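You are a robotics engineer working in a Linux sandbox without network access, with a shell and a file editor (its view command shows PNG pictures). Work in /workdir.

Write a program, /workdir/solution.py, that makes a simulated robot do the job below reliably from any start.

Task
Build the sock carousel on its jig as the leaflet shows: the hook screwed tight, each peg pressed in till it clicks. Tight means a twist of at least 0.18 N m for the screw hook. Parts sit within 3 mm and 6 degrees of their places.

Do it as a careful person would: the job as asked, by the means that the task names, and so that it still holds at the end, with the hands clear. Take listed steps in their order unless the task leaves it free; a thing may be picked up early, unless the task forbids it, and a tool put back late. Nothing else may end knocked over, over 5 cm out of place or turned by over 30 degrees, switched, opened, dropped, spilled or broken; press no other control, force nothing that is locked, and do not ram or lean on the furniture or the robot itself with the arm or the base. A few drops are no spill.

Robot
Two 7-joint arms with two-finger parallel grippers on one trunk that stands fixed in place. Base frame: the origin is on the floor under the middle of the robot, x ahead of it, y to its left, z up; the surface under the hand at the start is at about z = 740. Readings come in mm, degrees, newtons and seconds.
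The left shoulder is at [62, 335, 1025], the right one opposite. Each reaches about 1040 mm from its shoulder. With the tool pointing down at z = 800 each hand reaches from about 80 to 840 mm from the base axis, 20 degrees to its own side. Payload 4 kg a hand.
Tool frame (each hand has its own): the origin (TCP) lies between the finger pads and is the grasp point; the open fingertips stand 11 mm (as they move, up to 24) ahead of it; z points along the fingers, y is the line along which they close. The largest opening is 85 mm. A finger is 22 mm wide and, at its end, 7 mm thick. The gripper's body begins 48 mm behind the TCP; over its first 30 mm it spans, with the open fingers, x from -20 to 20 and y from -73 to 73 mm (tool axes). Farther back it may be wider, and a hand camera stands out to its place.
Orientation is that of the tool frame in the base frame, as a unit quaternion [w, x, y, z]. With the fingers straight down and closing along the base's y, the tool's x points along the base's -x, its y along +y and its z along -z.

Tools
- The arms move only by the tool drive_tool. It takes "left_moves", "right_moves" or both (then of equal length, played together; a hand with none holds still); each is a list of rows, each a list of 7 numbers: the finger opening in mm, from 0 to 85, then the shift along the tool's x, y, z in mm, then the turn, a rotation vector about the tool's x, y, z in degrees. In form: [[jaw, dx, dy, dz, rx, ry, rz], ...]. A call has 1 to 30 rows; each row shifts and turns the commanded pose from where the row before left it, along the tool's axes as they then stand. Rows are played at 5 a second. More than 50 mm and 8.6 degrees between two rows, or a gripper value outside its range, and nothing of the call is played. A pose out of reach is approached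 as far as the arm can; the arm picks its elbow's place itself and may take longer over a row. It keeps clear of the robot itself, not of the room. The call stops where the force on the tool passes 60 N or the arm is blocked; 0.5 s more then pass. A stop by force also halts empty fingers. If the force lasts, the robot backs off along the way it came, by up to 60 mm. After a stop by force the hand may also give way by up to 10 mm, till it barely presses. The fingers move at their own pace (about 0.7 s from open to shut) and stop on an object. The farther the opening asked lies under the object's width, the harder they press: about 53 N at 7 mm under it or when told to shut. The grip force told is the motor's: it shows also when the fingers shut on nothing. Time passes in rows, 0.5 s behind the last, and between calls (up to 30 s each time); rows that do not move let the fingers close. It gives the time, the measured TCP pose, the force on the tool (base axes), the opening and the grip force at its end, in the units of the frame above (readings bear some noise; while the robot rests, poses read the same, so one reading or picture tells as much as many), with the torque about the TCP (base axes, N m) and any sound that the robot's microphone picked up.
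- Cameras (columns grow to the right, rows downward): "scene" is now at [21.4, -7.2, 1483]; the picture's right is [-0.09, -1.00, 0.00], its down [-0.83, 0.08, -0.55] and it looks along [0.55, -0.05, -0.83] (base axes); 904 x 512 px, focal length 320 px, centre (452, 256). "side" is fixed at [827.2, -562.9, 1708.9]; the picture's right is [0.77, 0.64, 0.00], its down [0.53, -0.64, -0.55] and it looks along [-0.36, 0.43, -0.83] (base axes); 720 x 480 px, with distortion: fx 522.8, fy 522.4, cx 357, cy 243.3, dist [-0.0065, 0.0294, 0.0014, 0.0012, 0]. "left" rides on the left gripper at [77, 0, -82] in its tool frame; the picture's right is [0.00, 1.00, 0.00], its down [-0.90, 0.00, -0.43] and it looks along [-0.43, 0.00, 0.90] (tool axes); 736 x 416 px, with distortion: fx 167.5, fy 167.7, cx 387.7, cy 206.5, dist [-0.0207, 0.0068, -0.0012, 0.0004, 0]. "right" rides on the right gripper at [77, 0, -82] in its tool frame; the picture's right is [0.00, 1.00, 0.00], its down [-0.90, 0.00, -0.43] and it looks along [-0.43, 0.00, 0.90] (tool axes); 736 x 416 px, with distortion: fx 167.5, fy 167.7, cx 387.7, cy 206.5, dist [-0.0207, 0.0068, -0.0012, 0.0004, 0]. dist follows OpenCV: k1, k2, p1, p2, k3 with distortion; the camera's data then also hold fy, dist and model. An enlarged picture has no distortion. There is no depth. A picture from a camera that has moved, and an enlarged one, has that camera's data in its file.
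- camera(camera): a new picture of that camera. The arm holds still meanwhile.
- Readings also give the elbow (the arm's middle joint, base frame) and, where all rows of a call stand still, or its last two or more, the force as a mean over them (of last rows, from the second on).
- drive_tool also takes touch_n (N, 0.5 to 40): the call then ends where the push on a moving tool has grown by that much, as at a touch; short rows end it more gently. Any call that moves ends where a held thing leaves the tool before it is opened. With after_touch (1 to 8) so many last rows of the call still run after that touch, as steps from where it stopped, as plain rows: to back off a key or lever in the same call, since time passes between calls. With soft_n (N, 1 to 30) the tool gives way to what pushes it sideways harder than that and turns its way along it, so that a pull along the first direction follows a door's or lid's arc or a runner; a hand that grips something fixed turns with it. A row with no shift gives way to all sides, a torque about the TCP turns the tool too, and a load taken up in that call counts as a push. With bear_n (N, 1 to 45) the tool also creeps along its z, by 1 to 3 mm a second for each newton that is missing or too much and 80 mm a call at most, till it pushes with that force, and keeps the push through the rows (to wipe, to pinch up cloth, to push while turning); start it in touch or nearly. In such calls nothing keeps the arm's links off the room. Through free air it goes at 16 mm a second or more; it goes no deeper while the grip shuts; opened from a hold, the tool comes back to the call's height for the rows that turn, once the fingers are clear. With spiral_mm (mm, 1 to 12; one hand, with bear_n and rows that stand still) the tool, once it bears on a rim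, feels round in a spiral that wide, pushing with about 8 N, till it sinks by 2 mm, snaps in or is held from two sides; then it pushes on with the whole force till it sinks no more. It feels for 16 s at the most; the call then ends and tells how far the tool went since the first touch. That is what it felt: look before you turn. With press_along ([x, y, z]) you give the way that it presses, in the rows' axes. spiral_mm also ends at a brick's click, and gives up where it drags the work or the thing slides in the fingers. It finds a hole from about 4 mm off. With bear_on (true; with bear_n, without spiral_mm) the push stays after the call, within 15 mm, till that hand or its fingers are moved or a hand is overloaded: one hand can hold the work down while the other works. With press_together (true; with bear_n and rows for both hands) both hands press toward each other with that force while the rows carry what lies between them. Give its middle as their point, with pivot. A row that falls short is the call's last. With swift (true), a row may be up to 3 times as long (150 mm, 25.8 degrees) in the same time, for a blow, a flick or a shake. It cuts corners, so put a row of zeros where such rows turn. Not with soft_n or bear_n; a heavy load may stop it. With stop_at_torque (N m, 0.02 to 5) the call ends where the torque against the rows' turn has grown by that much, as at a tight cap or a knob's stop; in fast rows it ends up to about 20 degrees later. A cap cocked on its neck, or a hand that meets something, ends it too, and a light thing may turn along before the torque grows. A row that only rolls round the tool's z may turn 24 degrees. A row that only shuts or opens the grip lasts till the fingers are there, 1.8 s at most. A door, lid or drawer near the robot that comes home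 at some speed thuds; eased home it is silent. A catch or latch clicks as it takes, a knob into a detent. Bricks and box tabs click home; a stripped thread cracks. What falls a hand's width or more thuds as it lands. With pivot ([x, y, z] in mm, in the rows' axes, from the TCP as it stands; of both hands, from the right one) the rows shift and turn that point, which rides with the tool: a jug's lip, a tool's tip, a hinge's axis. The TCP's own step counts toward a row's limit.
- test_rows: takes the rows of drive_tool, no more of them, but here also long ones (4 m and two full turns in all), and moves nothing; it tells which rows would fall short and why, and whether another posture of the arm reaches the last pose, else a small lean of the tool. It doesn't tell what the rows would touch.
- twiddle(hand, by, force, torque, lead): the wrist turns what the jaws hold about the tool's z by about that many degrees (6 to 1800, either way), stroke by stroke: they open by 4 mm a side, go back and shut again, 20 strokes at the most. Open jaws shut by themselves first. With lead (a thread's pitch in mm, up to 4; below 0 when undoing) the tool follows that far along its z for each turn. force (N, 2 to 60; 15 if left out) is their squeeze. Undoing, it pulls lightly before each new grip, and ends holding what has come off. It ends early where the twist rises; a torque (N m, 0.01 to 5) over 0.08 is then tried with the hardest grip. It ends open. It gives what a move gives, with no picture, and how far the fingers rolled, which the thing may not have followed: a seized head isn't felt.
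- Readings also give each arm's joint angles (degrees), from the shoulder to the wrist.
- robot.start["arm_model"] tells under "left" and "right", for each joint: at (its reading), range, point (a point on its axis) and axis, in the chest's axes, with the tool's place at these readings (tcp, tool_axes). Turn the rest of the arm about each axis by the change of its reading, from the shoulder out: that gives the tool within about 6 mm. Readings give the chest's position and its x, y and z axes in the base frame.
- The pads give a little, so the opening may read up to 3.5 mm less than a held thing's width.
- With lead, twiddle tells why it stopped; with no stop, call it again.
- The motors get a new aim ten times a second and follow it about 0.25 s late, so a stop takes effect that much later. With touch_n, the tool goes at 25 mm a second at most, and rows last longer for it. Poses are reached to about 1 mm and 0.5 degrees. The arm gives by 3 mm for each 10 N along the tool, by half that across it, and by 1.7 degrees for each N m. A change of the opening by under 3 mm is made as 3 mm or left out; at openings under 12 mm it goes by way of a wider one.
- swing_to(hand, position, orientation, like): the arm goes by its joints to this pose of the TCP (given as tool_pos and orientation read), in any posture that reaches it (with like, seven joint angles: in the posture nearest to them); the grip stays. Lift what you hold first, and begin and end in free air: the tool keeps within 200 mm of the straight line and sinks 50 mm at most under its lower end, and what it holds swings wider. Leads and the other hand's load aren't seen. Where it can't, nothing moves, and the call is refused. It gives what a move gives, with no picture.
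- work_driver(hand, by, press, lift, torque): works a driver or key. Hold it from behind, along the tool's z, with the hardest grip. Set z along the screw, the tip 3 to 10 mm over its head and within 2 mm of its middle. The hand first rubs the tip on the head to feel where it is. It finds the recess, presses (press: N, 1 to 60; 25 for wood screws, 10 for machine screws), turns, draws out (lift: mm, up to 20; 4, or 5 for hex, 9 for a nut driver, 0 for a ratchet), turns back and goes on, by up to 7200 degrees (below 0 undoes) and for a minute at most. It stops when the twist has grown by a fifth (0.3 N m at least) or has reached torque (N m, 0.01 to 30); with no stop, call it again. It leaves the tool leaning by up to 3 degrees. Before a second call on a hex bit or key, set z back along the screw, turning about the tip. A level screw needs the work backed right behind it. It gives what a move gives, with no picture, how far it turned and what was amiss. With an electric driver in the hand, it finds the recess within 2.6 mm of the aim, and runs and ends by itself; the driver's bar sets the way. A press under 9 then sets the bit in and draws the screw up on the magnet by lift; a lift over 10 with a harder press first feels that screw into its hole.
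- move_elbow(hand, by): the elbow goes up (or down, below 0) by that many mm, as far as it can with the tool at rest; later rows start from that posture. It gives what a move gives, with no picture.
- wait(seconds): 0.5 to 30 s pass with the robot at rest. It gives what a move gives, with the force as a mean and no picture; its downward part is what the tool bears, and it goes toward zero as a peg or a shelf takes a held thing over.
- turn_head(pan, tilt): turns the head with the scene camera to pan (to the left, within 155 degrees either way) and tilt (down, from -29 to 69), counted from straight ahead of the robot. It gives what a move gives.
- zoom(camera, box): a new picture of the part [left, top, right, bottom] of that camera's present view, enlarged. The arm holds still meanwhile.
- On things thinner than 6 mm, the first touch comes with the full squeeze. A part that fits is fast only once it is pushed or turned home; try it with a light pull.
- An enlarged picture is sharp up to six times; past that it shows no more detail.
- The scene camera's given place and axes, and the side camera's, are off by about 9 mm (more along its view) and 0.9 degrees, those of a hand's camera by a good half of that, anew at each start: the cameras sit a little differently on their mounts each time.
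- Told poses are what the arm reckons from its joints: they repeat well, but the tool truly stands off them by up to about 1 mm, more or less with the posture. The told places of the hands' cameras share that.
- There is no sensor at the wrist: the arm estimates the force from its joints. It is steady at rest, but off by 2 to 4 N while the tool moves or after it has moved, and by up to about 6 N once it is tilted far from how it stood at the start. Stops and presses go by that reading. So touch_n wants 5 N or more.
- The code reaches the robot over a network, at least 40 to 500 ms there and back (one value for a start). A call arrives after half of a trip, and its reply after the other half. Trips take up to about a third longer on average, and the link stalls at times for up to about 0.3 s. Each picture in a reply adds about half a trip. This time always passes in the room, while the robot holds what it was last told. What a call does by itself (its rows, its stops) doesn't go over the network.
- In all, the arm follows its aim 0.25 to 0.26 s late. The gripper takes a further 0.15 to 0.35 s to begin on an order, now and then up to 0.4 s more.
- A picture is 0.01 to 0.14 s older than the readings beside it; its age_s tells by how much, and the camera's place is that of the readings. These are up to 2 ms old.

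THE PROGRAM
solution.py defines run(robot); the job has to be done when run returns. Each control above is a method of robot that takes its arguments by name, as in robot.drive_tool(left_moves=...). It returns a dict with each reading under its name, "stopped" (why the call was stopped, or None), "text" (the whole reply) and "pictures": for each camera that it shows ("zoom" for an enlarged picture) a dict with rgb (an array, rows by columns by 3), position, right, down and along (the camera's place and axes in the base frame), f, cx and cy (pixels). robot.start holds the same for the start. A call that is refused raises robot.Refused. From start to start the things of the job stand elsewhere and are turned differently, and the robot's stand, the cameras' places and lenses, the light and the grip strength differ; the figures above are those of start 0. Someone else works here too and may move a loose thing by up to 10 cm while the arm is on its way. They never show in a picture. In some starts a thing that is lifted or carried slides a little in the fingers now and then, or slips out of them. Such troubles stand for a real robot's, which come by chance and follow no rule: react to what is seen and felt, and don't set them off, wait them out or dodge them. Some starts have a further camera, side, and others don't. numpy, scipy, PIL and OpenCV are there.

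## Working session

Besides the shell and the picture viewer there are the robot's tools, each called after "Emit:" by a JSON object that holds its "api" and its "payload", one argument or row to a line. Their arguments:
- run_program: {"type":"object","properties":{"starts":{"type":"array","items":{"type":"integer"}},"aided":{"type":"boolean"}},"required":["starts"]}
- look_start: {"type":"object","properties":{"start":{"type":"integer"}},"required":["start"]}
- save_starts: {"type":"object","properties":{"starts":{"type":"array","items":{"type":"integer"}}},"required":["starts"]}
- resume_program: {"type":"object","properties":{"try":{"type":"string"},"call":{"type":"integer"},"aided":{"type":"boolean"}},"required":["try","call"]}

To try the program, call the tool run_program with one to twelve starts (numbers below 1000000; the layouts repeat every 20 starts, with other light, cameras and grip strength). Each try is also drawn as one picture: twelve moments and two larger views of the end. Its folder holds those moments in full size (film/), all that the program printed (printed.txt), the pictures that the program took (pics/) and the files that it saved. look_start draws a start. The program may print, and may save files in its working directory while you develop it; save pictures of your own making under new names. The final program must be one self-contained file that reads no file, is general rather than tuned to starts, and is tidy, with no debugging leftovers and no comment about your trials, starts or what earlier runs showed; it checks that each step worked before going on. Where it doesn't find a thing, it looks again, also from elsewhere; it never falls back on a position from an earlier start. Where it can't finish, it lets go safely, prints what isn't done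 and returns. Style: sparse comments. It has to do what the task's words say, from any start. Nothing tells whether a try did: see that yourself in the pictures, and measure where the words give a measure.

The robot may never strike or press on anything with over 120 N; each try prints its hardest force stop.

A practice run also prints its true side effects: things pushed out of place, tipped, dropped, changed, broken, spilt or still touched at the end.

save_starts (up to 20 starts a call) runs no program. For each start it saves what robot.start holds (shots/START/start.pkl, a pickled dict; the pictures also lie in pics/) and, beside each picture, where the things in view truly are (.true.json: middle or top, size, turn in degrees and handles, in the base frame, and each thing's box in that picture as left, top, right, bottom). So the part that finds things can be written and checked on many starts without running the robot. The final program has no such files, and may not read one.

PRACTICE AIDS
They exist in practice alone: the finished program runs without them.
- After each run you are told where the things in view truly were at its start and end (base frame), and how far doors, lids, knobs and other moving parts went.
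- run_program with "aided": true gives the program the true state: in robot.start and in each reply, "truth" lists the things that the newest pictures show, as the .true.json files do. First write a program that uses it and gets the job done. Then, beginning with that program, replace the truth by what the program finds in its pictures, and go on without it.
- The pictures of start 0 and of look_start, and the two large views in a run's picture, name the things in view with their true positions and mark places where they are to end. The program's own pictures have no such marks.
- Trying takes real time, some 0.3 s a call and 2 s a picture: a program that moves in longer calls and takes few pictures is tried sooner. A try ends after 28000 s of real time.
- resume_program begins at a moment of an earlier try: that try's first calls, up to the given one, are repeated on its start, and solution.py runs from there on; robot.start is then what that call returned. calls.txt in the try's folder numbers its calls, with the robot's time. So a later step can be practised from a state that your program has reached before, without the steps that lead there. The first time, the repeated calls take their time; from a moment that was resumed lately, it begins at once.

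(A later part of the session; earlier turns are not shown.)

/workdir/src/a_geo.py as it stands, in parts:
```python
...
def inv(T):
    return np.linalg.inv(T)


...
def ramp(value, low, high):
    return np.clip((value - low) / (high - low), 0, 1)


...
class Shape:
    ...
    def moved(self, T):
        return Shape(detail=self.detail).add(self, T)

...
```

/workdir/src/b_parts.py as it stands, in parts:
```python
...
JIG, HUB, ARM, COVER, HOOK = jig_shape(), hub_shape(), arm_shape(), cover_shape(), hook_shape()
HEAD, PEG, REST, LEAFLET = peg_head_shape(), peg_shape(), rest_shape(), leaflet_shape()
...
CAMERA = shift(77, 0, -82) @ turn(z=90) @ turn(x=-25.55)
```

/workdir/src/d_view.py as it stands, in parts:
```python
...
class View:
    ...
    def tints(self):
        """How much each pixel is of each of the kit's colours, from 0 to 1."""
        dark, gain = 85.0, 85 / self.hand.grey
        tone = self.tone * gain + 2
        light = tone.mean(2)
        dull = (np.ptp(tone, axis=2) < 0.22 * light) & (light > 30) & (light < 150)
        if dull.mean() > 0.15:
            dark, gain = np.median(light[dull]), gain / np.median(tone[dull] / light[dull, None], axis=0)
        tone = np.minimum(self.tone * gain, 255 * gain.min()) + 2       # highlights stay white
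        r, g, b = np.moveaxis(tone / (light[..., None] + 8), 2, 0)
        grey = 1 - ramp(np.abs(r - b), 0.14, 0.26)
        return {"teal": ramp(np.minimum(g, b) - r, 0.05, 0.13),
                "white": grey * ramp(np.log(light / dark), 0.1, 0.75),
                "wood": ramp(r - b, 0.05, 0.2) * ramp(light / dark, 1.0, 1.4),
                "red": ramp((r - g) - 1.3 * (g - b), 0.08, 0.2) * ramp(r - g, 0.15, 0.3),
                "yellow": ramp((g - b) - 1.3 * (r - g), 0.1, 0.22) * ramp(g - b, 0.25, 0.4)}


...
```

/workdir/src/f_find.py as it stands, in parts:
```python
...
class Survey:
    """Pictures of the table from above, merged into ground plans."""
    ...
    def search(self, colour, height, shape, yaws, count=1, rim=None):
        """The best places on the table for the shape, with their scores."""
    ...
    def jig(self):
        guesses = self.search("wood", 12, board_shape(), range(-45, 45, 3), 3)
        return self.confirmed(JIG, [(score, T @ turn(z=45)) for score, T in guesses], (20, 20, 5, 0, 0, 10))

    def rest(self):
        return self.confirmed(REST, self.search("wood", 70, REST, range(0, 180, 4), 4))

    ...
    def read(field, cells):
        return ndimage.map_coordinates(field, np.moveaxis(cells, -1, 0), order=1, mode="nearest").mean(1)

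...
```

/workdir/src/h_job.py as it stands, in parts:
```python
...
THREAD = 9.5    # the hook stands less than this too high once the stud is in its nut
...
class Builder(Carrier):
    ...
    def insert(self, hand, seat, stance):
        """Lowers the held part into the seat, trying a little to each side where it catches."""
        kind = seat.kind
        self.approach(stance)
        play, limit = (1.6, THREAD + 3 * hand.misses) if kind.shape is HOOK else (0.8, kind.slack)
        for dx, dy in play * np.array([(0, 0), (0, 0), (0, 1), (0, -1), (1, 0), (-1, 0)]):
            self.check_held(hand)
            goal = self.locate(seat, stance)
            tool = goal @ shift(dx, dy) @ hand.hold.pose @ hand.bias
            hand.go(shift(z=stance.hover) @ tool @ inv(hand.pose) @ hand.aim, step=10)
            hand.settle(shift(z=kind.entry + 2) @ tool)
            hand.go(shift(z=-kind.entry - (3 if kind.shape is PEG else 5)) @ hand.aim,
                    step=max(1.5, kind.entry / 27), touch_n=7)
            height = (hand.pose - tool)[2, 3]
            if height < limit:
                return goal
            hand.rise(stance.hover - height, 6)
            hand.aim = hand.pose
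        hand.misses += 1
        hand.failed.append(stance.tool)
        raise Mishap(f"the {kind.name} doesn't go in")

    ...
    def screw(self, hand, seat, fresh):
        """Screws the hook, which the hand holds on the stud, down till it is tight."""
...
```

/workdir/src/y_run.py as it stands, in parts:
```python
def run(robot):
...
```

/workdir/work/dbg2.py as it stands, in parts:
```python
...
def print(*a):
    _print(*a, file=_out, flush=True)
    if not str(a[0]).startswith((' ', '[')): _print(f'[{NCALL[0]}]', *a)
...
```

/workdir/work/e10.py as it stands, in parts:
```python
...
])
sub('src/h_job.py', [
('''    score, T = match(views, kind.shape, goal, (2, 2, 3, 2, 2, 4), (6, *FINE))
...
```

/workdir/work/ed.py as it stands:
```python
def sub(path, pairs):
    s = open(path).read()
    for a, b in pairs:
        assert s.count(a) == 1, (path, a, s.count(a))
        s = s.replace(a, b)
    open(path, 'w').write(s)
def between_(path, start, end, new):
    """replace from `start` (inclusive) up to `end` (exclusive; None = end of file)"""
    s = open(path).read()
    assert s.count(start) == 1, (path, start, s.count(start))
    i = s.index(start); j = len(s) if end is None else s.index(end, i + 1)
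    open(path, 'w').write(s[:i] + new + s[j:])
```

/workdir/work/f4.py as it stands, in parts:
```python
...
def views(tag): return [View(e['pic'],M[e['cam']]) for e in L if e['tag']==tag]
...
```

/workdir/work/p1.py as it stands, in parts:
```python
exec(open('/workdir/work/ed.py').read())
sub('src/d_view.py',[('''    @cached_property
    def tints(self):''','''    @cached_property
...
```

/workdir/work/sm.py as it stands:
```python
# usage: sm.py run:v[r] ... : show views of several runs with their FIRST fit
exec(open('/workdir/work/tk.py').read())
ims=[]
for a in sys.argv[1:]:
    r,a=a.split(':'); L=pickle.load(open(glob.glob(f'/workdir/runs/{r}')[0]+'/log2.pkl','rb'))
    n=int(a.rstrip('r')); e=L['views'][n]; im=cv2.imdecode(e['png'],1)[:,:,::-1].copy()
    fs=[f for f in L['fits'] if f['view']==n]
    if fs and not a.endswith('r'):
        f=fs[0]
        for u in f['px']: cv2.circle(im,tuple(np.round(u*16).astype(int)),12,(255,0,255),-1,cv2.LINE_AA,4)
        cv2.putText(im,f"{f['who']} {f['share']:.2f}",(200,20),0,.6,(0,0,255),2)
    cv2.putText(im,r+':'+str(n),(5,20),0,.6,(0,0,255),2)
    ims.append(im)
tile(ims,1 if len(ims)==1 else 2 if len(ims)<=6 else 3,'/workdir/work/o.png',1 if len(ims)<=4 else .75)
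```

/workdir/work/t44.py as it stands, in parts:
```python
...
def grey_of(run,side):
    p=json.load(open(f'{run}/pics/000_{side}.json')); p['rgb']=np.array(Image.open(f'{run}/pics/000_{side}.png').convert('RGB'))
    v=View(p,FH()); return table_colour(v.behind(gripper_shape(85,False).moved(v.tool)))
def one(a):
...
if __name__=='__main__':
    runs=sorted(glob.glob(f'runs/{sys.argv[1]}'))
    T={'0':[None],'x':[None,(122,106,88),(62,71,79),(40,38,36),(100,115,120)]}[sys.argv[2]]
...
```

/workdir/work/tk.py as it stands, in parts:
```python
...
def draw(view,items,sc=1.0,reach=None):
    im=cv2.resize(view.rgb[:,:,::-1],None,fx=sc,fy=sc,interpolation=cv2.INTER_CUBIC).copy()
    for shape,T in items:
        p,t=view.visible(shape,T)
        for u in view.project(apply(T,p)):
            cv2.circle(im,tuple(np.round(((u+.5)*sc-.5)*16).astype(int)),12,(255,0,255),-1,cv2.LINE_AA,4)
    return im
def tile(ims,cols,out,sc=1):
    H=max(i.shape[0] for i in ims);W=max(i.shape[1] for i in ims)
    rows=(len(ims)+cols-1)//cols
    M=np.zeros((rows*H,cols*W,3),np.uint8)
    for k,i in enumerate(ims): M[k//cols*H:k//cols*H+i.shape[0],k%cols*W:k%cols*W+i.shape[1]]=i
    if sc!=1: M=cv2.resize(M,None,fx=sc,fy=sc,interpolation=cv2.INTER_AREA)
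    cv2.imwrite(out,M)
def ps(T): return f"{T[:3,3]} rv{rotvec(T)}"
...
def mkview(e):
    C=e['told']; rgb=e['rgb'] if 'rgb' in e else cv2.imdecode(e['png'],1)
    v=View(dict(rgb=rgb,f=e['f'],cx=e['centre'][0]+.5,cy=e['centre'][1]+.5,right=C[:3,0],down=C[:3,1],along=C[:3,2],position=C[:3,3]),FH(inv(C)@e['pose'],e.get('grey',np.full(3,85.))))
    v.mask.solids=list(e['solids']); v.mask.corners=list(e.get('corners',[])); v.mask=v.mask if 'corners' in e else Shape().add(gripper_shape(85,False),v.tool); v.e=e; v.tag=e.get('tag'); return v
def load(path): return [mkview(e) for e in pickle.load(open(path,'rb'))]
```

```bash
cd /workdir && cat work/t35.py; ls -la runs/03[3-9]*/log2.pkl | wc -l; sed -n '/^def hook_shape/,/^def /p' src/b_parts.py; for s in 100 106 107 105; do echo == $s; awk '/insert (left|right) hook/{f=1} /screw/{f=0} f' runs/039_start$s/trace.txt | grep -E "touch|miss|insert" | cut -c1-130; done
```

```text
import re,glob,numpy as np
np.set_printoptions(precision=1,suppress=True,linewidth=200)
def vec(s): return np.array([float(x) for x in s.split()])
for f in sorted(glob.glob('runs/*/trace.txt')):
    t=open(f).read()
    m=re.search(r'insert (\w+) hook#6 *\n(.*?)\[\d+\] t\S+ screw.*?\n(.*?)(inspect|Trying)',t,re.S)
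    if not m: continue
    a,b=m[2],m[3]
    ch=re.findall(r'check_held \[(.*?)\] rv\[(.*?)\] (\S+)',a); lo=re.findall(r'locate \[(.*?)\] rv\[.*?\] (\S+)',a); to=re.findall(r't\S+ \w+ \[(.*?)\] F.*touch',a); mi=re.findall(r'miss \[(.*?)\]',a)
    tw=re.findall(r'twist \d+ \[(.*?)\]',b)
    if not(to and mi and lo and ch): continue
    end=np.mean([vec(x) for x in tw[1:5]],0) if len(tw)>4 else np.full(3,np.nan)
    print(f[5:-10].ljust(12),m[1][0],len(to),'err',(vec(to[-1])-end)[:2],'miss',vec(mi[-1]),'loc',vec(lo[-1][0])[:2],lo[-1][1],'held',vec(ch[-1][0]),vec(ch[-1][1]),ch[-1][2])
30
def hook_shape():
    """Origin under the nut, the ring in the x-z plane."""
    s = Shape(1.2, 0.35)
    s.cylinder(0, 0, 14.5, 0, 17.5)
    s.drum(0, 0, 12, 17.5, 19.2)
    s.arc(0, 0, 19.2, 12.1)
    s.drum(0, 0, 2.5, 19, 34, 6)
    path = [(0, 0, 20.5), (0, 0, 34)]
    path += [(20.3 * np.cos(a), 0, 58 + 20.3 * np.sin(a)) for a in np.radians(np.linspace(-44, 188, 14))]
    for a, b in zip(path, path[1:]):
        s.tube(a, b, 3.3)
    for x, _, z in path[1:]:
        s.block(x - 2.2, x + 2.2, -2.2, 2.2, z - 2.2, z + 2.2)
    return s


def peg_head_shape():
== 100
[223] t329.1 insert left hook#6 
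      [230] t338.9 left [513.3  51.4 921.4] F[0.5, 0.5, 0.5] gap 6 heard None  touch
      [236] t344.6 left [512.9  51.2 921.5] F[-1.3, 0.1, 2.5] gap 6 heard None  touch
      [242] t350.5 left [514.4  50.2 921.2] F[-0.2, 0.3, 1.4] gap 6 heard None  touch
      [249] t358.6 left [511.6  50.5 921.3] F[0.1, 0.6, 1.4] gap 6 heard None  touch
      [256] t366.9 left [513.2  48.2 917.5] F[-0.6, 0.9, 1.6] gap 6 heard None  touch
    miss [-0.07 -1.95  7.65] F [-0.6  0.9  1.6] posture [573.  65. 119.]
== 106
[224] t368.6 insert right hook#6 
      [234] t390.2 right [511.3  51.9 923.5] F[0.2, 0.5, 1.1] gap 7 heard None  touch
      [244] t408.3 right [511.   52.1 923.6] F[-0.1, 0.7, 0.8] gap 7 heard None  touch
      [251] t418.8 right [511.4  50.  923.7] F[0.0, 0.8, -0.8] gap 7 heard None  touch
      [259] t431.6 right [511.6  53.2 923.7] F[0.2, 0.4, 1.4] gap 7 heard None  touch
      [265] t439.3 right [509.2  52.  923.8] F[-0.5, -0.2, 0.4] gap 7 heard None  touch
      [274] t455.0 right [513.3  50.7 919.6] F[0.4, 0.3, 0.8] gap 6 heard None  touch
    miss [ 2.26 -0.88  7.53] F [0.4 0.3 0.8] posture [627.  72. 125.]
== 107
[281] t555.8 insert right hook#6 
      [288] t571.1 right [362.3  99.4 922.7] F[-0.9, 0.7, 2.2] gap 6 heard None  touch
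      [298] t590.7 right [362.5  99.1 922.7] F[-0.5, 2.2, 2.7] gap 6 heard None  touch
      [304] t599.3 right [362.7  97.  922.6] F[-0.7, -0.1, 1.6] gap 6 heard None  touch
      [314] t618.9 right [362.4 100.4 922.6] F[-0.9, 1.8, 3.2] gap 6 heard None  touch
      [322] t633.0 right [360.5  98.8 922.6] F[0.4, -0.7, 3.5] gap 6 heard None  touch
      [332] t653.7 right [364.7  99.7 918.5] F[0.2, 0.2, 1.1] gap 6 heard None  touch
    miss [1.87 0.37 7.54] F [0.2 0.2 1.1] posture [571.  65. 130.]
== 105
[274] t419.2 insert right hook#6 
      [282] t433.4 right [363.5 152.  922.7] F[-1.4, 1.1, -2.2] gap 6 heard None  touch
      [288] t439.5 right [363.3 150.8 922.6] F[-0.7, 0.4, -0.5] gap 6 heard None  touch
      [295] t448.1 right [363.7 148.7 922.8] F[-1.4, 0.9, 0.6] gap 6 heard None  touch
      [302] t456.7 right [363.6 152.2 922.8] F[-1.2, 0.2, -0.9] gap 6 heard None  touch
      [309] t465.2 right [362.2 150.4 922.9] F[0.7, 0.7, -0.4] gap 6 heard None  touch
      [316] t474.0 right [365.3 151.  921.2] F[-1.6, -1.0, -1.3] gap 6 heard None  touch
    [] yyrryryr missing []
[360] t527.1 insert right hook#6 
      [373] t553.9 right [363.3 152.2 922.5] F[-0.8, -0.3, -0.3] gap 6 heard None  touch
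    miss [-0.13  0.68 11.73] F [-0.8 -0.3 -0.3] posture [613.  71. 147.]
```

```bash
cd /workdir && cat > work/t45.py <<'E'
exec(open('/workdir/work/tk.py').read())
import re
np.set_printoptions(precision=1)
def vec(s): return np.array([float(x) for x in s.split()])
for f in sorted(glob.glob('runs/*/trace.txt')):
    t=open(f).read(); d=os.path.dirname(f)
    if not os.path.exists(d+'/log2.pkl'): continue
    m=re.search(r'insert (\w+) hook#6 *\n(.*?)\[\d+\] t\S+ screw.*?\n(.*?)(inspect|Trying)',t,re.S)
    if not m: continue
    a,b=m[2],m[3]
    lo=re.findall(r'v(\d+) locate',a); to=re.findall(r't\S+ \w+ \[(.*?)\] F.*touch',a)
    tw=re.findall(r'twist \d+ \[(.*?)\]',b)
    if not(to and lo and len(tw)>4): continue
    L=pickle.load(open(d+'/log2.pkl','rb')); v=L['views'][int(lo[0])]; tool=v['told']@inv(CAMERA)
    end=np.mean([vec(x) for x in tw[1:5]],0)
    e=end-vec(to[0]); e[2]=0
    print(d[5:].ljust(13),m[1][0],len(to),'centre - first try, tool axes',(tool[:3,:3].T@e)[:2],'last',(tool[:3,:3].T@((vec(to[-1])-vec(to[0]))*[1,1,0]))[:2],'z',vec(to[0])[2],vec(to[-1])[2],'mount',(inv(v['told'])@v['pose'])[:3,3])
E
python work/t45.py
```

```text
032_start10   r 1 centre - first try, tool axes [-0.3  0.2] last [0. 0.] z 919.5 919.5 mount [-2.8  2.7 -4.7]
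032_start12   r 1 centre - first try, tool axes [-0.5 -0.1] last [0. 0.] z 918.2 918.2 mount [-3.3  2.6 -4.7]
032_start13   l 1 centre - first try, tool axes [-0.2 -0. ] last [0. 0.] z 917.5 917.5 mount [-1.5  3.3 -2.1]
032_start15   r 1 centre - first try, tool axes [-1.3 -0.3] last [0. 0.] z 919.2 919.2 mount [ 0.1  0.4 -0.6]
032_start4    l 1 centre - first try, tool axes [ 0.4 -0. ] last [0. 0.] z 917.7 917.7 mount [-1.  -2.4 -2.6]
032_start7    r 1 centre - first try, tool axes [-1.9 -1.5] last [0. 0.] z 919.4 919.4 mount [1.2 1.9 1.9]
032_start9    l 1 centre - first try, tool axes [1.6 1.8] last [0. 0.] z 916.9 916.9 mount [ -3.   -0.9 -12.4]
033_start0    l 1 centre - first try, tool axes [-0.1 -0.1] last [0. 0.] z 918.5 918.5 mount [-1.8 -3.5 -7.6]
033_start11   l 1 centre - first try, tool axes [-2.3 -1.3] last [0. 0.] z 917.7 917.7 mount [4.1 2.2 0.4]
033_start14   l 1 centre - first try, tool axes [-0.2  0.1] last [0. 0.] z 916.7 916.7 mount [-0.   2.3 -7.2]
033_start16   l 1 centre - first try, tool axes [-0.6 -0.2] last [0. 0.] z 917.4 917.4 mount [ 1.  -2.1  4.4]
033_start17   r 1 centre - first try, tool axes [-2.  -1.3] last [0. 0.] z 919.0 919.0 mount [ 2.  -0.9  9.3]
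033_start18   l 1 centre - first try, tool axes [ 0.5 -0.1] last [0. 0.] z 920.1 920.1 mount [-0.7 -2.6 -9.2]
033_start19   l 1 centre - first try, tool axes [0.2 0.2] last [0. 0.] z 916.1 916.1 mount [-4.   0.6  8.3]
033_start21   l 1 centre - first try, tool axes [3.3 2.6] last [0. 0.] z 921.8 921.8 mount [-0.1  1.3  3.9]
033_start22   l 1 centre - first try, tool axes [-0.2 -0.2] last [0. 0.] z 918.4 918.4 mount [4.  1.6 4.9]
033_start5    r 1 centre - first try, tool axes [-0.7 -0.9] last [0. 0.] z 919.2 919.2 mount [-1.7  5.1  2.4]
034_start16   l 1 centre - first try, tool axes [2.2 1.2] last [0. 0.] z 922.0 922.0 mount [ 0.9 -2.2  4.3]
034_start19   l 1 centre - first try, tool axes [ 0.4 -0.6] last [0. 0.] z 920.5 920.5 mount [-3.7  1.1  7.9]
034_start21   l 1 centre - first try, tool axes [-0.1 -0. ] last [0. 0.] z 918.2 918.2 mount [0.4 1.5 3.8]
034_start23   r 1 centre - first try, tool axes [-0.1 -0.4] last [0. 0.] z 919.6 919.6 mount [-1.2  1.6  4.6]
034_start32   r 1 centre - first try, tool axes [-0.9 -1.5] last [0. 0.] z 919.1 919.1 mount [ 3.7  4.7 -5.8]
034_start46   r 1 centre - first try, tool axes [5.6 1.7] last [0. 0.] z 918.3 918.3 mount [ 1.1  4.6 -1.6]
035_start47   r 1 centre - first try, tool axes [ 0.8 -0.8] last [0. 0.] z 920.2 920.2 mount [ -1.5  -4.5 -12. ]
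039_start100  l 5 centre - first try, tool axes [-2.8 -0.1] last [-3.2  0.2] z 921.4 917.5 mount [3.6 3.3 9.9]
039_start102  l 1 centre - first try, tool axes [-1.5 -0.4] last [0. 0.] z 918.2 918.2 mount [ 7.8 -2.3 -0.5]
039_start103  l 1 centre - first try, tool axes [1.4 0.3] last [0. 0.] z 916.8 916.8 mount [1.2 3.6 2.9]
039_start104  l 2 centre - first try, tool axes [-0.7 -0.5] last [-0.8 -0.6] z 922.2 918.0 mount [-1.4 -0.6  1.3]
039_start105  r 7 centre - first try, tool axes [-0.7 -1.1] last [0.2 0.2] z 922.7 922.5 mount [-2.1 -0.2 -2.6]
039_start106  r 6 centre - first try, tool axes [-1.9 -0.3] last [-2.2 -0.6] z 923.5 919.6 mount [ 0.9 -4.1  8.4]
039_start107  r 6 centre - first try, tool axes [-1.4  0.2] last [-2.4  0.1] z 922.7 918.5 mount [-3.8 -1.4  3.3]
039_start108  l 1 centre - first try, tool axes [-0.6 -0.5] last [0. 0.] z 918.5 918.5 mount [-0.5  3.1 -6. ]
039_start110  r 2 centre - first try, tool axes [-0.8 -1.5] last [-1.1 -0.7] z 922.5 918.4 mount [ 0.6 -3.1  6.2]
039_start111  l 1 centre - first try, tool axes [ 1.2 -0. ] last [0. 0.] z 918.5 918.5 mount [-1.7  0.8 -3. ]
```

Emit:
{"api": "save_starts", "payload": {
  "starts": [100,102,103,104,106,107,108,110,111]
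}}

```text
shots/100: start.pkl, pics/000_scene.true.json, pics/000_right.true.json, pics/000_left.true.json, pics/000_side.true.json
shots/102: start.pkl, pics/000_scene.true.json, pics/000_right.true.json, pics/000_left.true.json, pics/000_side.true.json
shots/103: start.pkl, pics/000_scene.true.json, pics/000_right.true.json, pics/000_left.true.json, pics/000_side.true.json
shots/104: start.pkl, pics/000_scene.true.json, pics/000_right.true.json, pics/000_left.true.json, pics/000_side.true.json
shots/106: start.pkl, pics/000_scene.true.json, pics/000_right.true.json, pics/000_left.true.json, pics/000_side.true.json
shots/107: start.pkl, pics/000_scene.true.json, pics/000_right.true.json, pics/000_left.true.json, pics/000_side.true.json
shots/108: start.pkl, pics/000_scene.true.json, pics/000_right.true.json, pics/000_left.true.json, pics/000_side.true.json
shots/110: start.pkl, pics/000_scene.true.json, pics/000_right.true.json, pics/000_left.true.json, pics/000_side.true.json
shots/111: start.pkl, pics/000_scene.true.json, pics/000_right.true.json, pics/000_left.true.json, pics/000_side.true.json
```

```bash
cd /workdir && python - <<'E'
import sys; sys.path.insert(0,'work')
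from ed import *
sub('src/h_job.py',[('''        play, limit = (1.6, THREAD + 3 * hand.misses) if kind.shape is HOOK else (0.8, kind.slack)
        for dx, dy in play * np.array([(0, 0), (0, 0), (0, 1), (0, -1), (1, 0), (-1, 0)]):
''','''        offsets, limit = 0.8 * np.array([(0, 0), (0, 0), (0, 1), (0, -1), (1, 0), (-1, 0)]), kind.slack
        if kind.shape is HOOK:
            offsets, limit = 2.2 * offsets[:, ::-1], THREAD + 3 * hand.misses
        for dx, dy in offsets:
''')])
s=open('work/t44.py').read()
s=s.replace("""    p=json.load(open(f'{run}/pics/000_{side}.json')); p['rgb']=np.array(Image.open(f'{run}/pics/000_{side}.png').convert('RGB'))
""","""    p=pickle.load(open(f"shots/{run.split('start')[1]}/start.pkl",'rb'))['pictures'][side]
""").replace("runs=sorted(glob.glob(f'runs/{sys.argv[1]}'))","runs=[r for r in sorted(glob.glob(f'runs/{sys.argv[1]}')) if os.path.exists(r+'/log2.pkl') and os.path.exists('shots/'+r.split('start')[1])]")
open('work/t44.py','w').write(s)
E
ls runs/*/log2.pkl | tr '\n' ' '
```

```text
runs/022_start0/log2.pkl runs/023_start0/log2.pkl runs/024_start0/log2.pkl runs/026_start0/log2.pkl runs/027_start0/log2.pkl runs/031_start1/log2.pkl runs/031_start2/log2.pkl runs/031_start3/log2.pkl runs/031_start4/log2.pkl runs/031_start5/log2.pkl runs/031_start6/log2.pkl runs/031_start7/log2.pkl runs/031_start8/log2.pkl runs/032_start10/log2.pkl runs/032_start11/log2.pkl runs/032_start12/log2.pkl runs/032_start13/log2.pkl runs/032_start15/log2.pkl runs/032_start17/log2.pkl runs/032_start18/log2.pkl runs/032_start19/log2.pkl runs/032_start4/log2.pkl runs/032_start5/log2.pkl runs/032_start7/log2.pkl runs/032_start9/log2.pkl runs/033_start0/log2.pkl runs/033_start11/log2.pkl runs/033_start14/log2.pkl runs/033_start16/log2.pkl runs/033_start17/log2.pkl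 runs/033_start18/log2.pkl runs/033_start19/log2.pkl runs/033_start21/log2.pkl runs/033_start22/log2.pkl runs/033_start5/log2.pkl runs/034_start16/log2.pkl runs/034_start19/log2.pkl runs/034_start21/log2.pkl runs/034_start23/log2.pkl runs/034_start32/log2.pkl runs/034_start42/log2.pkl runs/034_start46/log2.pkl runs/034_start48/log2.pkl runs/035_start47/log2.pkl runs/038_start48/log2.pkl runs/039_start100/log2.pkl runs/039_start102/log2.pkl runs/039_start103/log2.pkl runs/039_start104/log2.pkl runs/039_start105/log2.pkl runs/039_start106/log2.pkl runs/039_start107/log2.pkl runs/039_start108/log2.pkl runs/039_start110/log2.pkl runs/039_start111/log2.pkl 
```

```bash
cd /workdir && cat > work/t46.py <<'E'
exec(open('/workdir/work/t44.py').read().split("def one")[0])
ims=[]
for run,target in (('runs/039_start108',(122,106,88)),('runs/032_start11',None),('runs/033_start14',None)):
    L=pickle.load(open(run+'/log2.pkl','rb')); e=dict(L['views'][2]); g=grey_of(run,e['side']); print(g)
    rgb=cv2.imdecode(e['png'],1)
    if target: rgb=np.clip(rgb*(np.array(target)/g),0,255).astype(np.uint8); g=np.array(target,float)
    e['rgb']=rgb; e['grey']=g; v=mkview(e); t=v.tints
    ims+=[rgb[:,:,::-1], (np.dstack([t['white'],t['yellow'],np.maximum(t['red'],t['yellow'])])*255).astype(np.uint8)]
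tile(ims,2,'work/o.png')
E
python work/t46.py
```

```text
[102.46  98.46  92.17]
[119.47 113.73 102.93]
[93.27 96.48 93.56]
```

View /workdir/work/o.png

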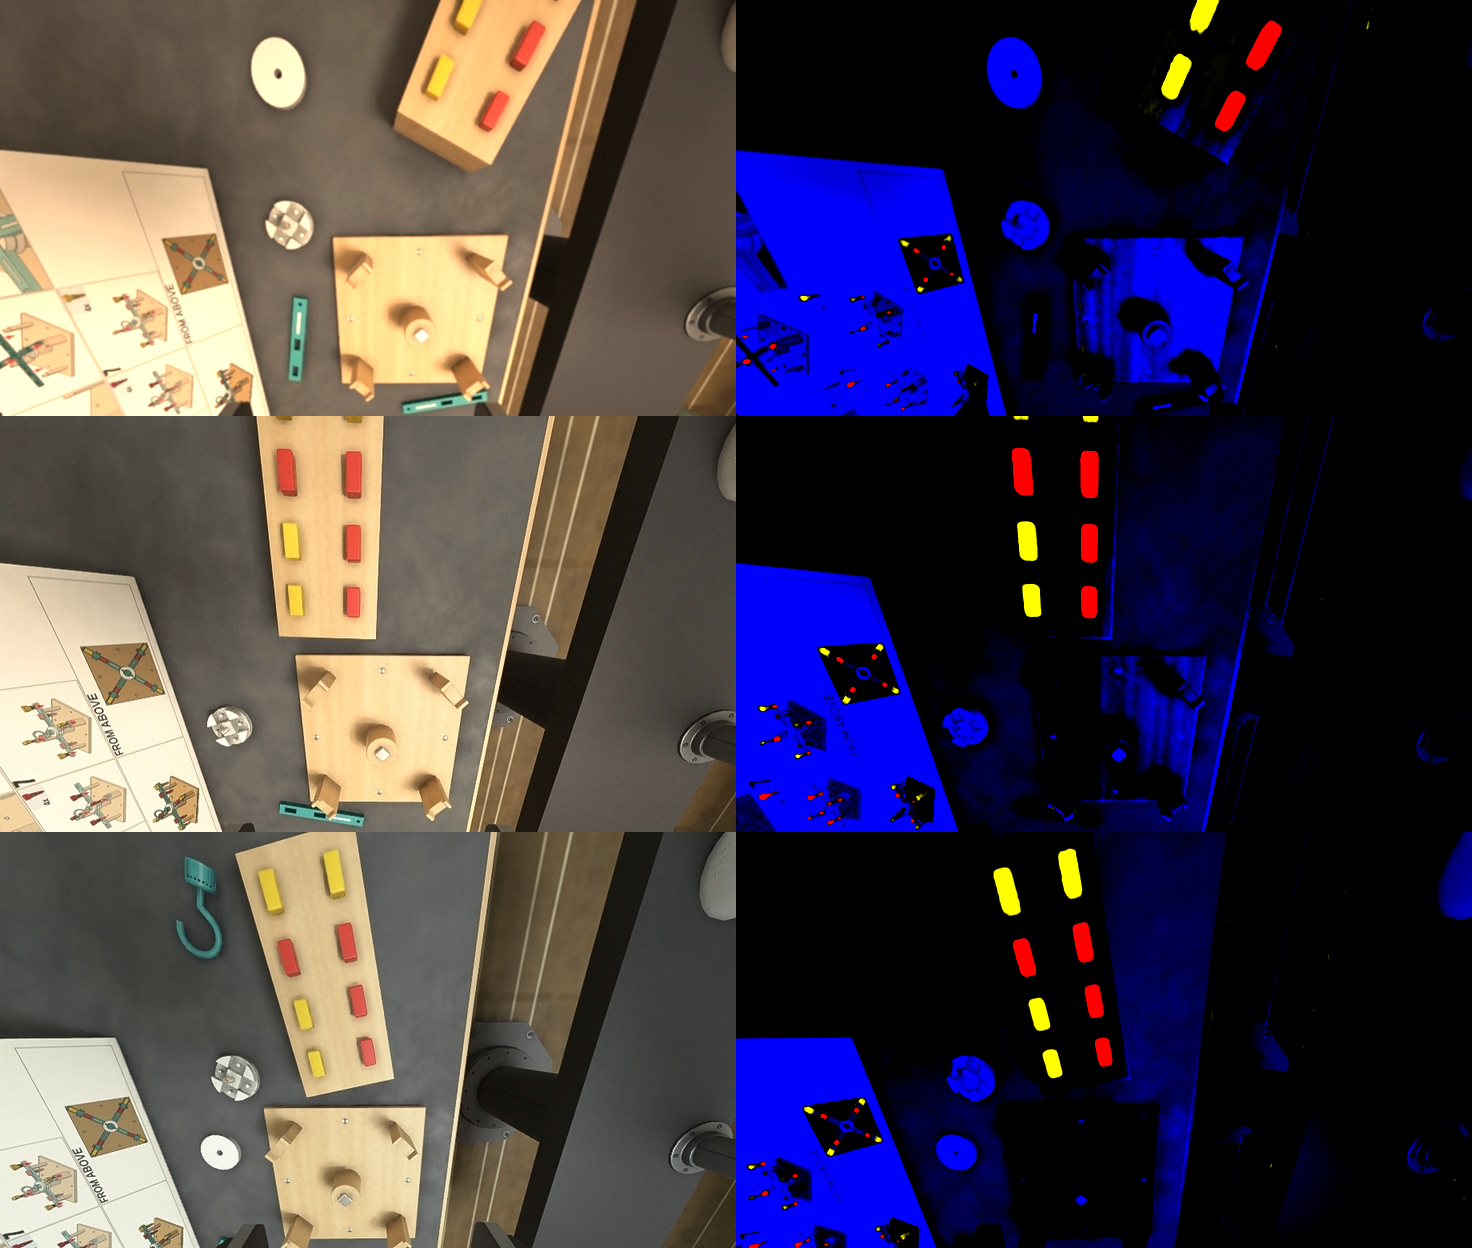

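```bash
cd /workdir && cat > work/t46.py <<'E'
exec(open('/workdir/work/t44.py').read().split("def one")[0])
ims=[]
for run,target in (('runs/039_start108',(122,106,88)),('runs/039_start106',(122,106,88)),('runs/039_start108',None)):
    L=pickle.load(open(run+'/log2.pkl','rb')); views=[]
    mounts={}
    for e in L['views'][18:]: mounts.setdefault(e['side'],inv(e['told'])@e['pose'])
    for e in L['views'][:4]:
        e=dict(e); g=grey_of(run,e['side']); rgb=cv2.imdecode(e['png'],1)
        if target: rgb=np.clip(rgb*(np.array(target)/g),0,255).astype(np.uint8); g=np.array(target,float)
        e['rgb']=rgb; e['grey']=g; e['pose']=e['told']@mounts[e['side']]; views.append(mkview(e))
    S=Survey(views); S.known=JIG.moved(S.jig()); rest=S.rest(); print(ps(rest), [(round(float(s),2),T[:2,3]) for s,T in S.search("wood", 70, REST, range(0, 180, 4), 4)])
    v=views[3]; t=v.tints
    ims+=[draw(v,[(REST,rest)]), (np.dstack([t['wood'],t['yellow'],np.maximum(t['red'],t['yellow'])])*255).astype(np.uint8)]
tile(ims,2,'work/o.png')
E
python work/t46.py
```

```text
[ 366.58 -299.2   740.  ] rv[ 0.    0.   65.34] [(0.4, array([ 370. , -302.5])), (0.33, array([922.5, -37.5])), (0.29, array([ 232.5, -510. ])), (0.24, array([922.5,  90. ]))]
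[ 490.92 -220.06  740.  ] rv[ 0.    0.   88.06] [(0.58, array([ 490., -225.])), (0.28, array([ 257.5, -562.5])), (0.23, array([850.,  50.])), (0.21, array([312.5, 520. ]))]
[ 357.41 -317.93  740.  ] rv[ 0.    0.   65.12] [(0.53, array([ 357.5, -315. ])), (0.35, array([922.5, -37.5])), (0.28, array([ 412.5, -200. ])), (0.27, array([922.5,  90. ]))]
```

View /workdir/work/o.png

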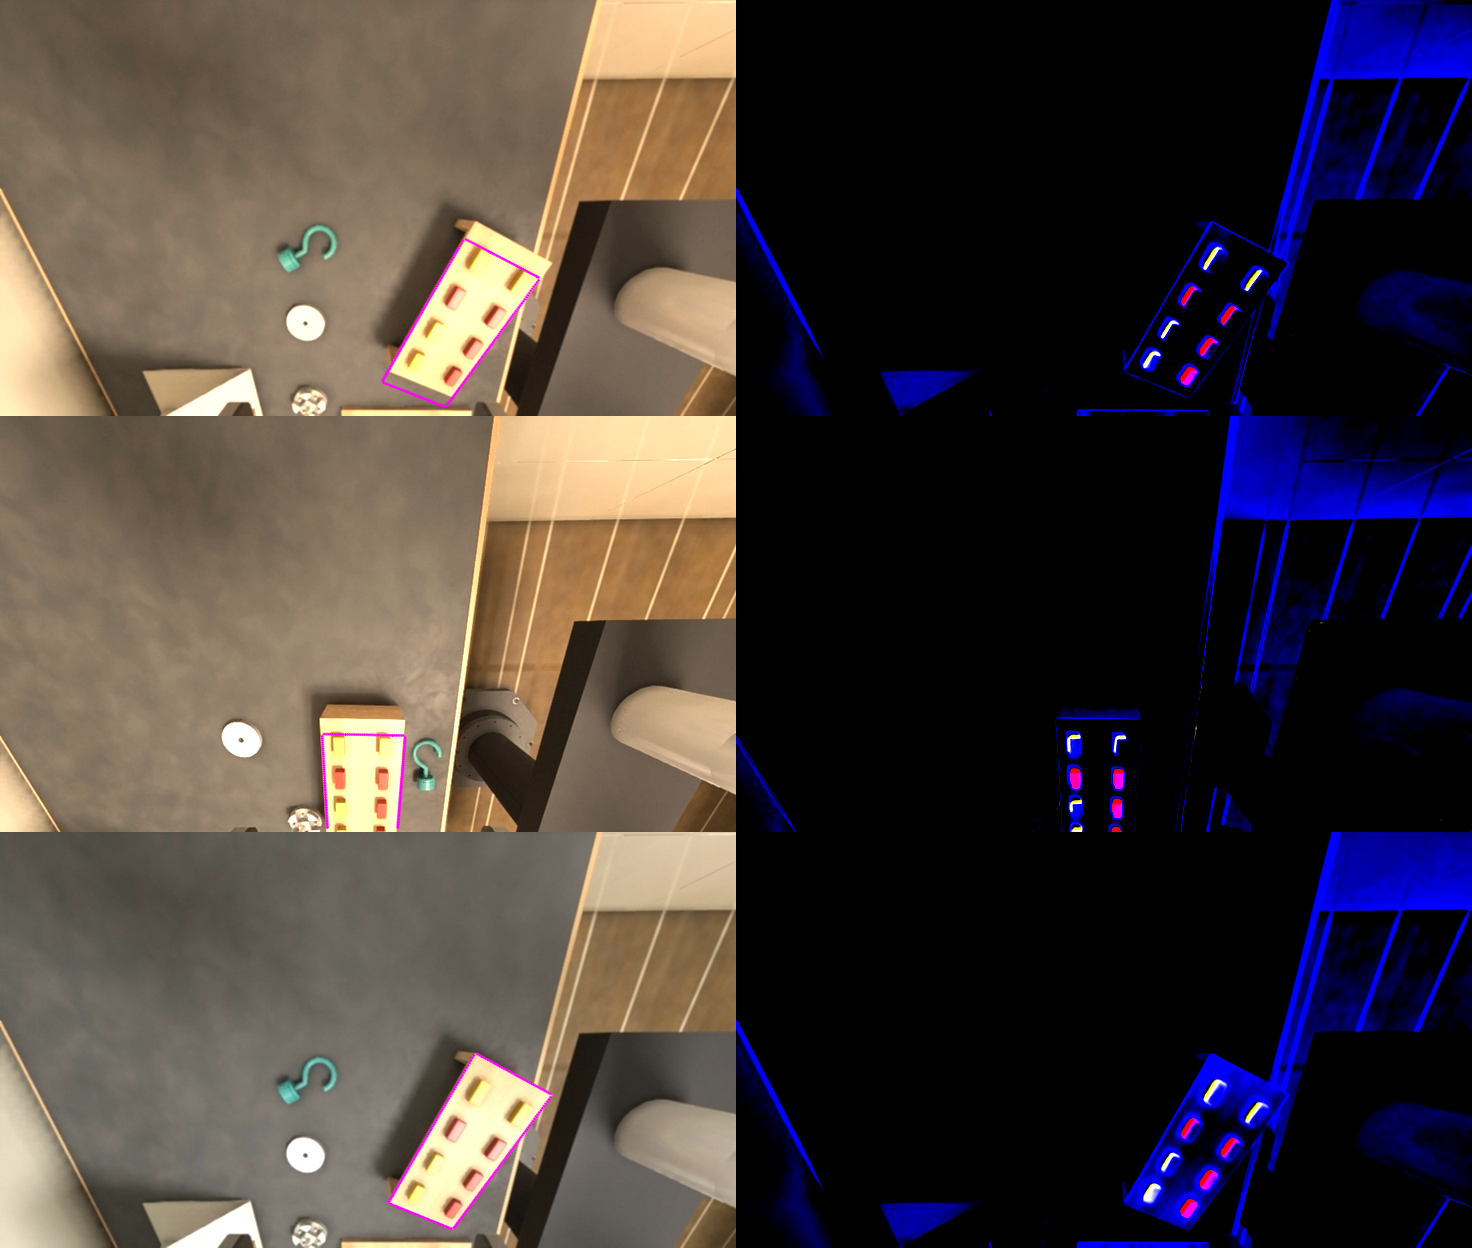

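```bash
cd /workdir && python - <<'E'
import sys; sys.path.insert(0,'work')
from ed import *
sub('src/d_view.py',[('''"wood": ramp(r - b, 0.05, 0.2) * ramp(light / dark, 1.0, 1.4),''','''"wood": np.maximum(ramp(r - b, 0.05, 0.2) * ramp(light / dark, 1.0, 1.4), self.glare),''')])
E
time python work/t44.py '039*' x
```

```text
039_start105 (122, 106, 88) ['arm'] {'hub': 0.65, 'cover': 0.93, 'arm': 0.76, 'hook': 0.86}
039_start105 (100, 115, 120) ['arm'] {'hub': 0.64, 'cover': 0.93, 'arm': 0.72, 'hook': 0.86}
039_start107 (122, 106, 88) [] {'hub': 0.76, 'cover': 0.91, 'arm': 0.48, 'hook': 0.76}
039_start107 (100, 115, 120) [] {'hub': 0.75, 'cover': 0.91, 'arm': 0.42, 'hook': 0.75}
real	3m18.242s
user	6m24.886s
sys	0m1.567s
```

```bash
cd /workdir && python work/t44.py '03[1-4]*' 0 | awk '{print}' | cut -c1-110 | grep -v "None \[\] {'hub': 0.[6-9][0-9]*, 'cover': 0.[7-9][0-9]*, 'arm': 0.[7-9][0-9]*, 'hook': 0.[7-9]"; for s in 108 110; do echo == $s; grep -v -E "v[0-9]+ (sight|review)" runs/039_start$s/trace.txt | grep -B22 -A3 -E "doesn't go in|can't get there" | cut -c1-250 | head -60; done
```

```text
== 108
    v117 check_held [-0.79  0.26  0.82] rv[-0.21 -0.94  0.4 ] 0.79 x 0.46
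    v117 check_held [ 0.08 -0.04  0.47] rv[ 0.03 -2.22 -0.01] 0.70 x 0.13
    v117 check_held [-0.24  0.68 -3.19] rv[-0.52 -2.29  0.43] 0.45 x 0.30
[700] t1066.6 insert left yellow peg#13 
    v118 check_held [ 0.75  0.03 -1.64] rv[-0.02  0.25  0.02] 1.00 x 0.23
    v119 locate [-0.26  0.19  0.  ] rv[ 0.   -0.    0.81] 0.96 x 0.39
      [709] t1080.7 left [322.1 -92.4 921.4] F[2.0, -0.5, 0.8] gap 14 heard None  touch
    v120 check_held [ 0.41  0.06 -0.44] rv[-0.04 -0.37  0.08] 0.98 x 0.26
    v121 locate [-0.08  0.21  0.  ] rv[ 0.   -0.    0.92] 0.92 x 0.31
      [717] t1091.2 left [321.9 -93.2 921.4] F[1.2, -0.2, 0.2] gap 14 heard None  touch
    v122 check_held [ 0.11 -0.05 -0.07] rv[ 0.06 -0.22 -0.16] 1.00 x 0.28
    v123 locate [-0.14  0.12  0.  ] rv[0.   0.   0.84] 0.87 x 0.41
      [724] t1099.5 left [321.3 -92.1 921.4] F[2.1, -1.0, 2.1] gap 14 heard None  touch
    v124 check_held [ 0.05 -0.01 -0.05] rv[ 0.03 -0.07 -0.06] 1.00 x 0.29
    v125 locate [0.04 0.14 0.  ] rv[0.   0.   0.92] 0.98 x 0.34
      [730] t1105.1 left [321.8 -93.1 921.6] F[2.1, -0.1, -1.1] gap 14 heard None  touch
    v126 check_held [-0.   -0.    0.02] rv[ 0.01 -0.03 -0.01] 1.00 x 0.29
    v127 locate [-0.1   0.22  0.  ] rv[ 0.   -0.    0.95] 0.96 x 0.42
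      [736] t1111.0 left [322.2 -92.1 921.3] F[2.2, -1.1, 1.6] gap 14 heard None  touch
    v128 check_held [ 0.01  0.04 -0.01] rv[-0.02  0.02  0.06] 1.00 x 0.30
    v129 locate [0.02 0.01 0.  ] rv[ 0.   -0.    0.91] 0.92 x 0.43
      [744] t1121.3 left [321.3 -93.  921.7] F[0.5, -1.8, 0.6] gap 14 heard None  touch
Trying again: the yellow peg doesn't go in.
[751] t1134.4 survey 
[765] t1151.6 review 
    DDDDDDDDDDDDD.D
== 110
   mount [ 0.64 -3.15  6.16] rv[-0.11 -0.12  0.32] jig [-3.4  -1.73 -0.85] rv[ 0.07 -0.02 -0.28]
[41] t54.3 calibrate left
   mount [-3.31  3.03  2.54] rv[0.14 0.21 0.26] jig [-2.65 -1.47  0.49] rv[ 0.09 -0.07 -0.15]
    [('hook', 525, -66, 754, 96), ('cover', 545, 28, 740, 0), ('arm', 255, 386, 740, 0), ('arm', 472, 374, 740, 0), ('arm', 559, 276, 740, 0), ('hub', 502, -286, 740, 0), ('arm', 387, 324, 740, 0)] yyrryryr missing []
[64] t83.4 grasp 
    pick right hub [ 502.6 -285.3  762.9] gap 58.0 lean 0 posture [446.  32. -45.]
    v20 check_held [ 1.55 -0.05 -0.26] rv[-0.21 -0.14  0.25] 0.78 x 0.84
[75] t113.6 insert right hub#0 
    v21 check_held [-0.06  0.09  0.11] rv[ 0.21 -0.12 -0.02] 0.75 x 0.84
    v22 locate [-0.09 -0.32 -0.  ] rv[-0.   -0.    0.05] 0.66 x 0.83
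    miss [ 0.18 -0.05  0.18] F [-2.1 -1.2  6.5] posture [539.  51. -55.]
    v23 inspect [ 0.1   0.78 -0.28] rv[ 0.01 -0.05 -0.34] 0.81 x 0.82
[87] t130.7 grasp 
    pick left arm [385.4 327.1 768.5] gap 19.9 lean 9 posture [348.  25. -56.]
    v26 check_held [ 0.33  0.06 -1.4 ] rv[ 0.01 -0.18 -0.16] 0.93 x 0.90
[98] t147.7 insert left arm#1 
    v27 check_held [-0.11 -0.01  0.1 ] rv[ 0.12 -0.05  0.05] 0.93 x 0.86
      [105] t158.3 left [419.9 158.2 850.7] F[-0.1, -0.2, 1.3] gap 20 heard None  touch
    miss [-0.28  0.24  0.32] F [-0.1 -0.2  1.3] posture [438.  46.  61.]
    v29 inspect [-0.04  0.33  0.6 ] rv[ 0.3  -0.35  0.37] 0.91 x 0.95
[108] t160.8 grasp 
      TEST right hand would fall short: row 21, 22, 23, 24 (row 21: the arm would meet the other arm; short by 26.0 mm and 2.0 degrees; no clear posture reaches the last pose from here; it does with the tool turned by [12.0, 9.0, 4.0] degrees about t
Trying again: the right hand can't get there that way.
[115] t172.2 grasp 
      TEST right hand would fall short: row 15, 16, 17 (row 15: the arm would meet the other arm; short by 6.0 mm and 2.0 degrees; another posture of the arm reaches the last pose)
Trying again: the right hand can't get there that way.
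[119] t177.0 grasp 
Trying again: the arm isn't where it was.
[131] t194.7 survey 
```

```bash
cd /workdir && grep -v -E "v[0-9]+ (sight|review)" runs/039_start108/trace.txt | grep -B14 -A2 "\[700\]" | cut -c1-200 | head -20;  grep -v -E "v[0-9]+ (sight|review)" runs/039_start108/trace.txt | grep -A45 "\[765\]" | grep -v -E "check_held|locate" | cut -c1-200; python work/sm.py 039_start108:117 039_start108:118 039_start108:119 039_start108:128
```

```text
    v117 check_held [0.87 0.07 3.79] rv[-0.05  1.93 -0.12] 0.73 x 0.43
    v117 check_held [ 1.05  0.06 -2.2 ] rv[-0.02 -3.59  0.01] 0.71 x 0.22
    v117 check_held [-0.11 -0.   -0.51] rv[-0.01  0.67  0.04] 0.37 x 0.06
    v117 check_held [ 0.62 -0.06  1.8 ] rv[ 0.05 -0.01  0.01] 0.47 x 0.02
    v117 check_held [-0.04  0.25  0.22] rv[-0.34 -0.44  0.17] 0.40 x 0.33
    v117 check_held [-0.89  0.19 -3.48] rv[-0.16 -1.86  0.36] 0.74 x 0.31
    v117 check_held [ 0.03  0.01 -0.33] rv[-0.03 -0.81  0.16] 0.97 x 0.15
    v117 check_held [-0.8   0.29 -3.88] rv[-0.22 -1.43  0.34] 0.17 x 0.38
    v117 check_held [-1.39  0.03 -4.23] rv[-0.03 -5.23  0.07] 0.48 x 0.26
    v117 check_held [-0.46  0.03 -0.97] rv[-0.03 -0.63  0.1 ] 0.59 x 0.19
    v117 check_held [0.02 0.02 0.41] rv[-0.02  0.06  0.01] 0.06 x 0.14
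    v117 check_held [-0.79  0.26  0.82] rv[-0.21 -0.94  0.4 ] 0.79 x 0.46
    v117 check_held [ 0.08 -0.04  0.47] rv[ 0.03 -2.22 -0.01] 0.70 x 0.13
    v117 check_held [-0.24  0.68 -3.19] rv[-0.52 -2.29  0.43] 0.45 x 0.30
[700] t1066.6 insert left yellow peg#13 
    v118 check_held [ 0.75  0.03 -1.64] rv[-0.02  0.25  0.02] 1.00 x 0.23
    v119 locate [-0.26  0.19  0.  ] rv[ 0.   -0.    0.81] 0.96 x 0.39
[765] t1151.6 review 
    DDDDDDDDDDDDD.D
    []  missing []
[786] t1173.9 pass_on left yellow peg#13
[786] t1173.9 set_down left
      [791] t1189.1 left [373.1 225.4 829.3] F[-0.1, -1.1, 2.0] gap 14 heard None  touch
Trying again: the yellow peg may have tipped over.
[799] t1203.8 survey 
[813] t1220.1 review 
    DDDDDDDDDDDDD.D
  traces#0 yellow [[384.0, 231.0, 754.0]]
  study#1 yellow peg v152.. spot [384. 231. 754.] score 0.88 mid [378.1  227.79 751.1 ] tilt 81 true None 8s
    [('yellow peg', 398, 239, 754, 81)] y missing []
[857] t1279.3 grasp 
    pick right yellow peg [377.6 229.  773.9] gap 8.8 lean 0 posture [649.  62. -31.]
[868] t1309.0 pass_on right yellow peg#13
    v163 pass_on [-3.    0.51  1.75] rv[ 0.14 -0.88 -0.04] 0.86 x 0.79
[882] t1331.8 insert left yellow peg#13 
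      [889] t1346.4 left [ 313.3 -101.1  864. ] F[0.2, -1.7, 2.2] gap 14 heard None  touch
    miss [0.47 0.33 1.98] F [ 0.2 -1.7  2.2] posture [528.  54. -71.]
    v167 inspect [-0.15  0.12  2.71] rv[-1.31  0.85  2.06] 0.97 x 0.96
[892] t1348.9 press 
      [910] t1376.6 right [ 312.9 -100.4  871.6] F[-1.8, -5.3, 31.5] gap 0 heard snap  None
The carousel is built.
real 2995s robot 1403.1 calls 923 views 170
```

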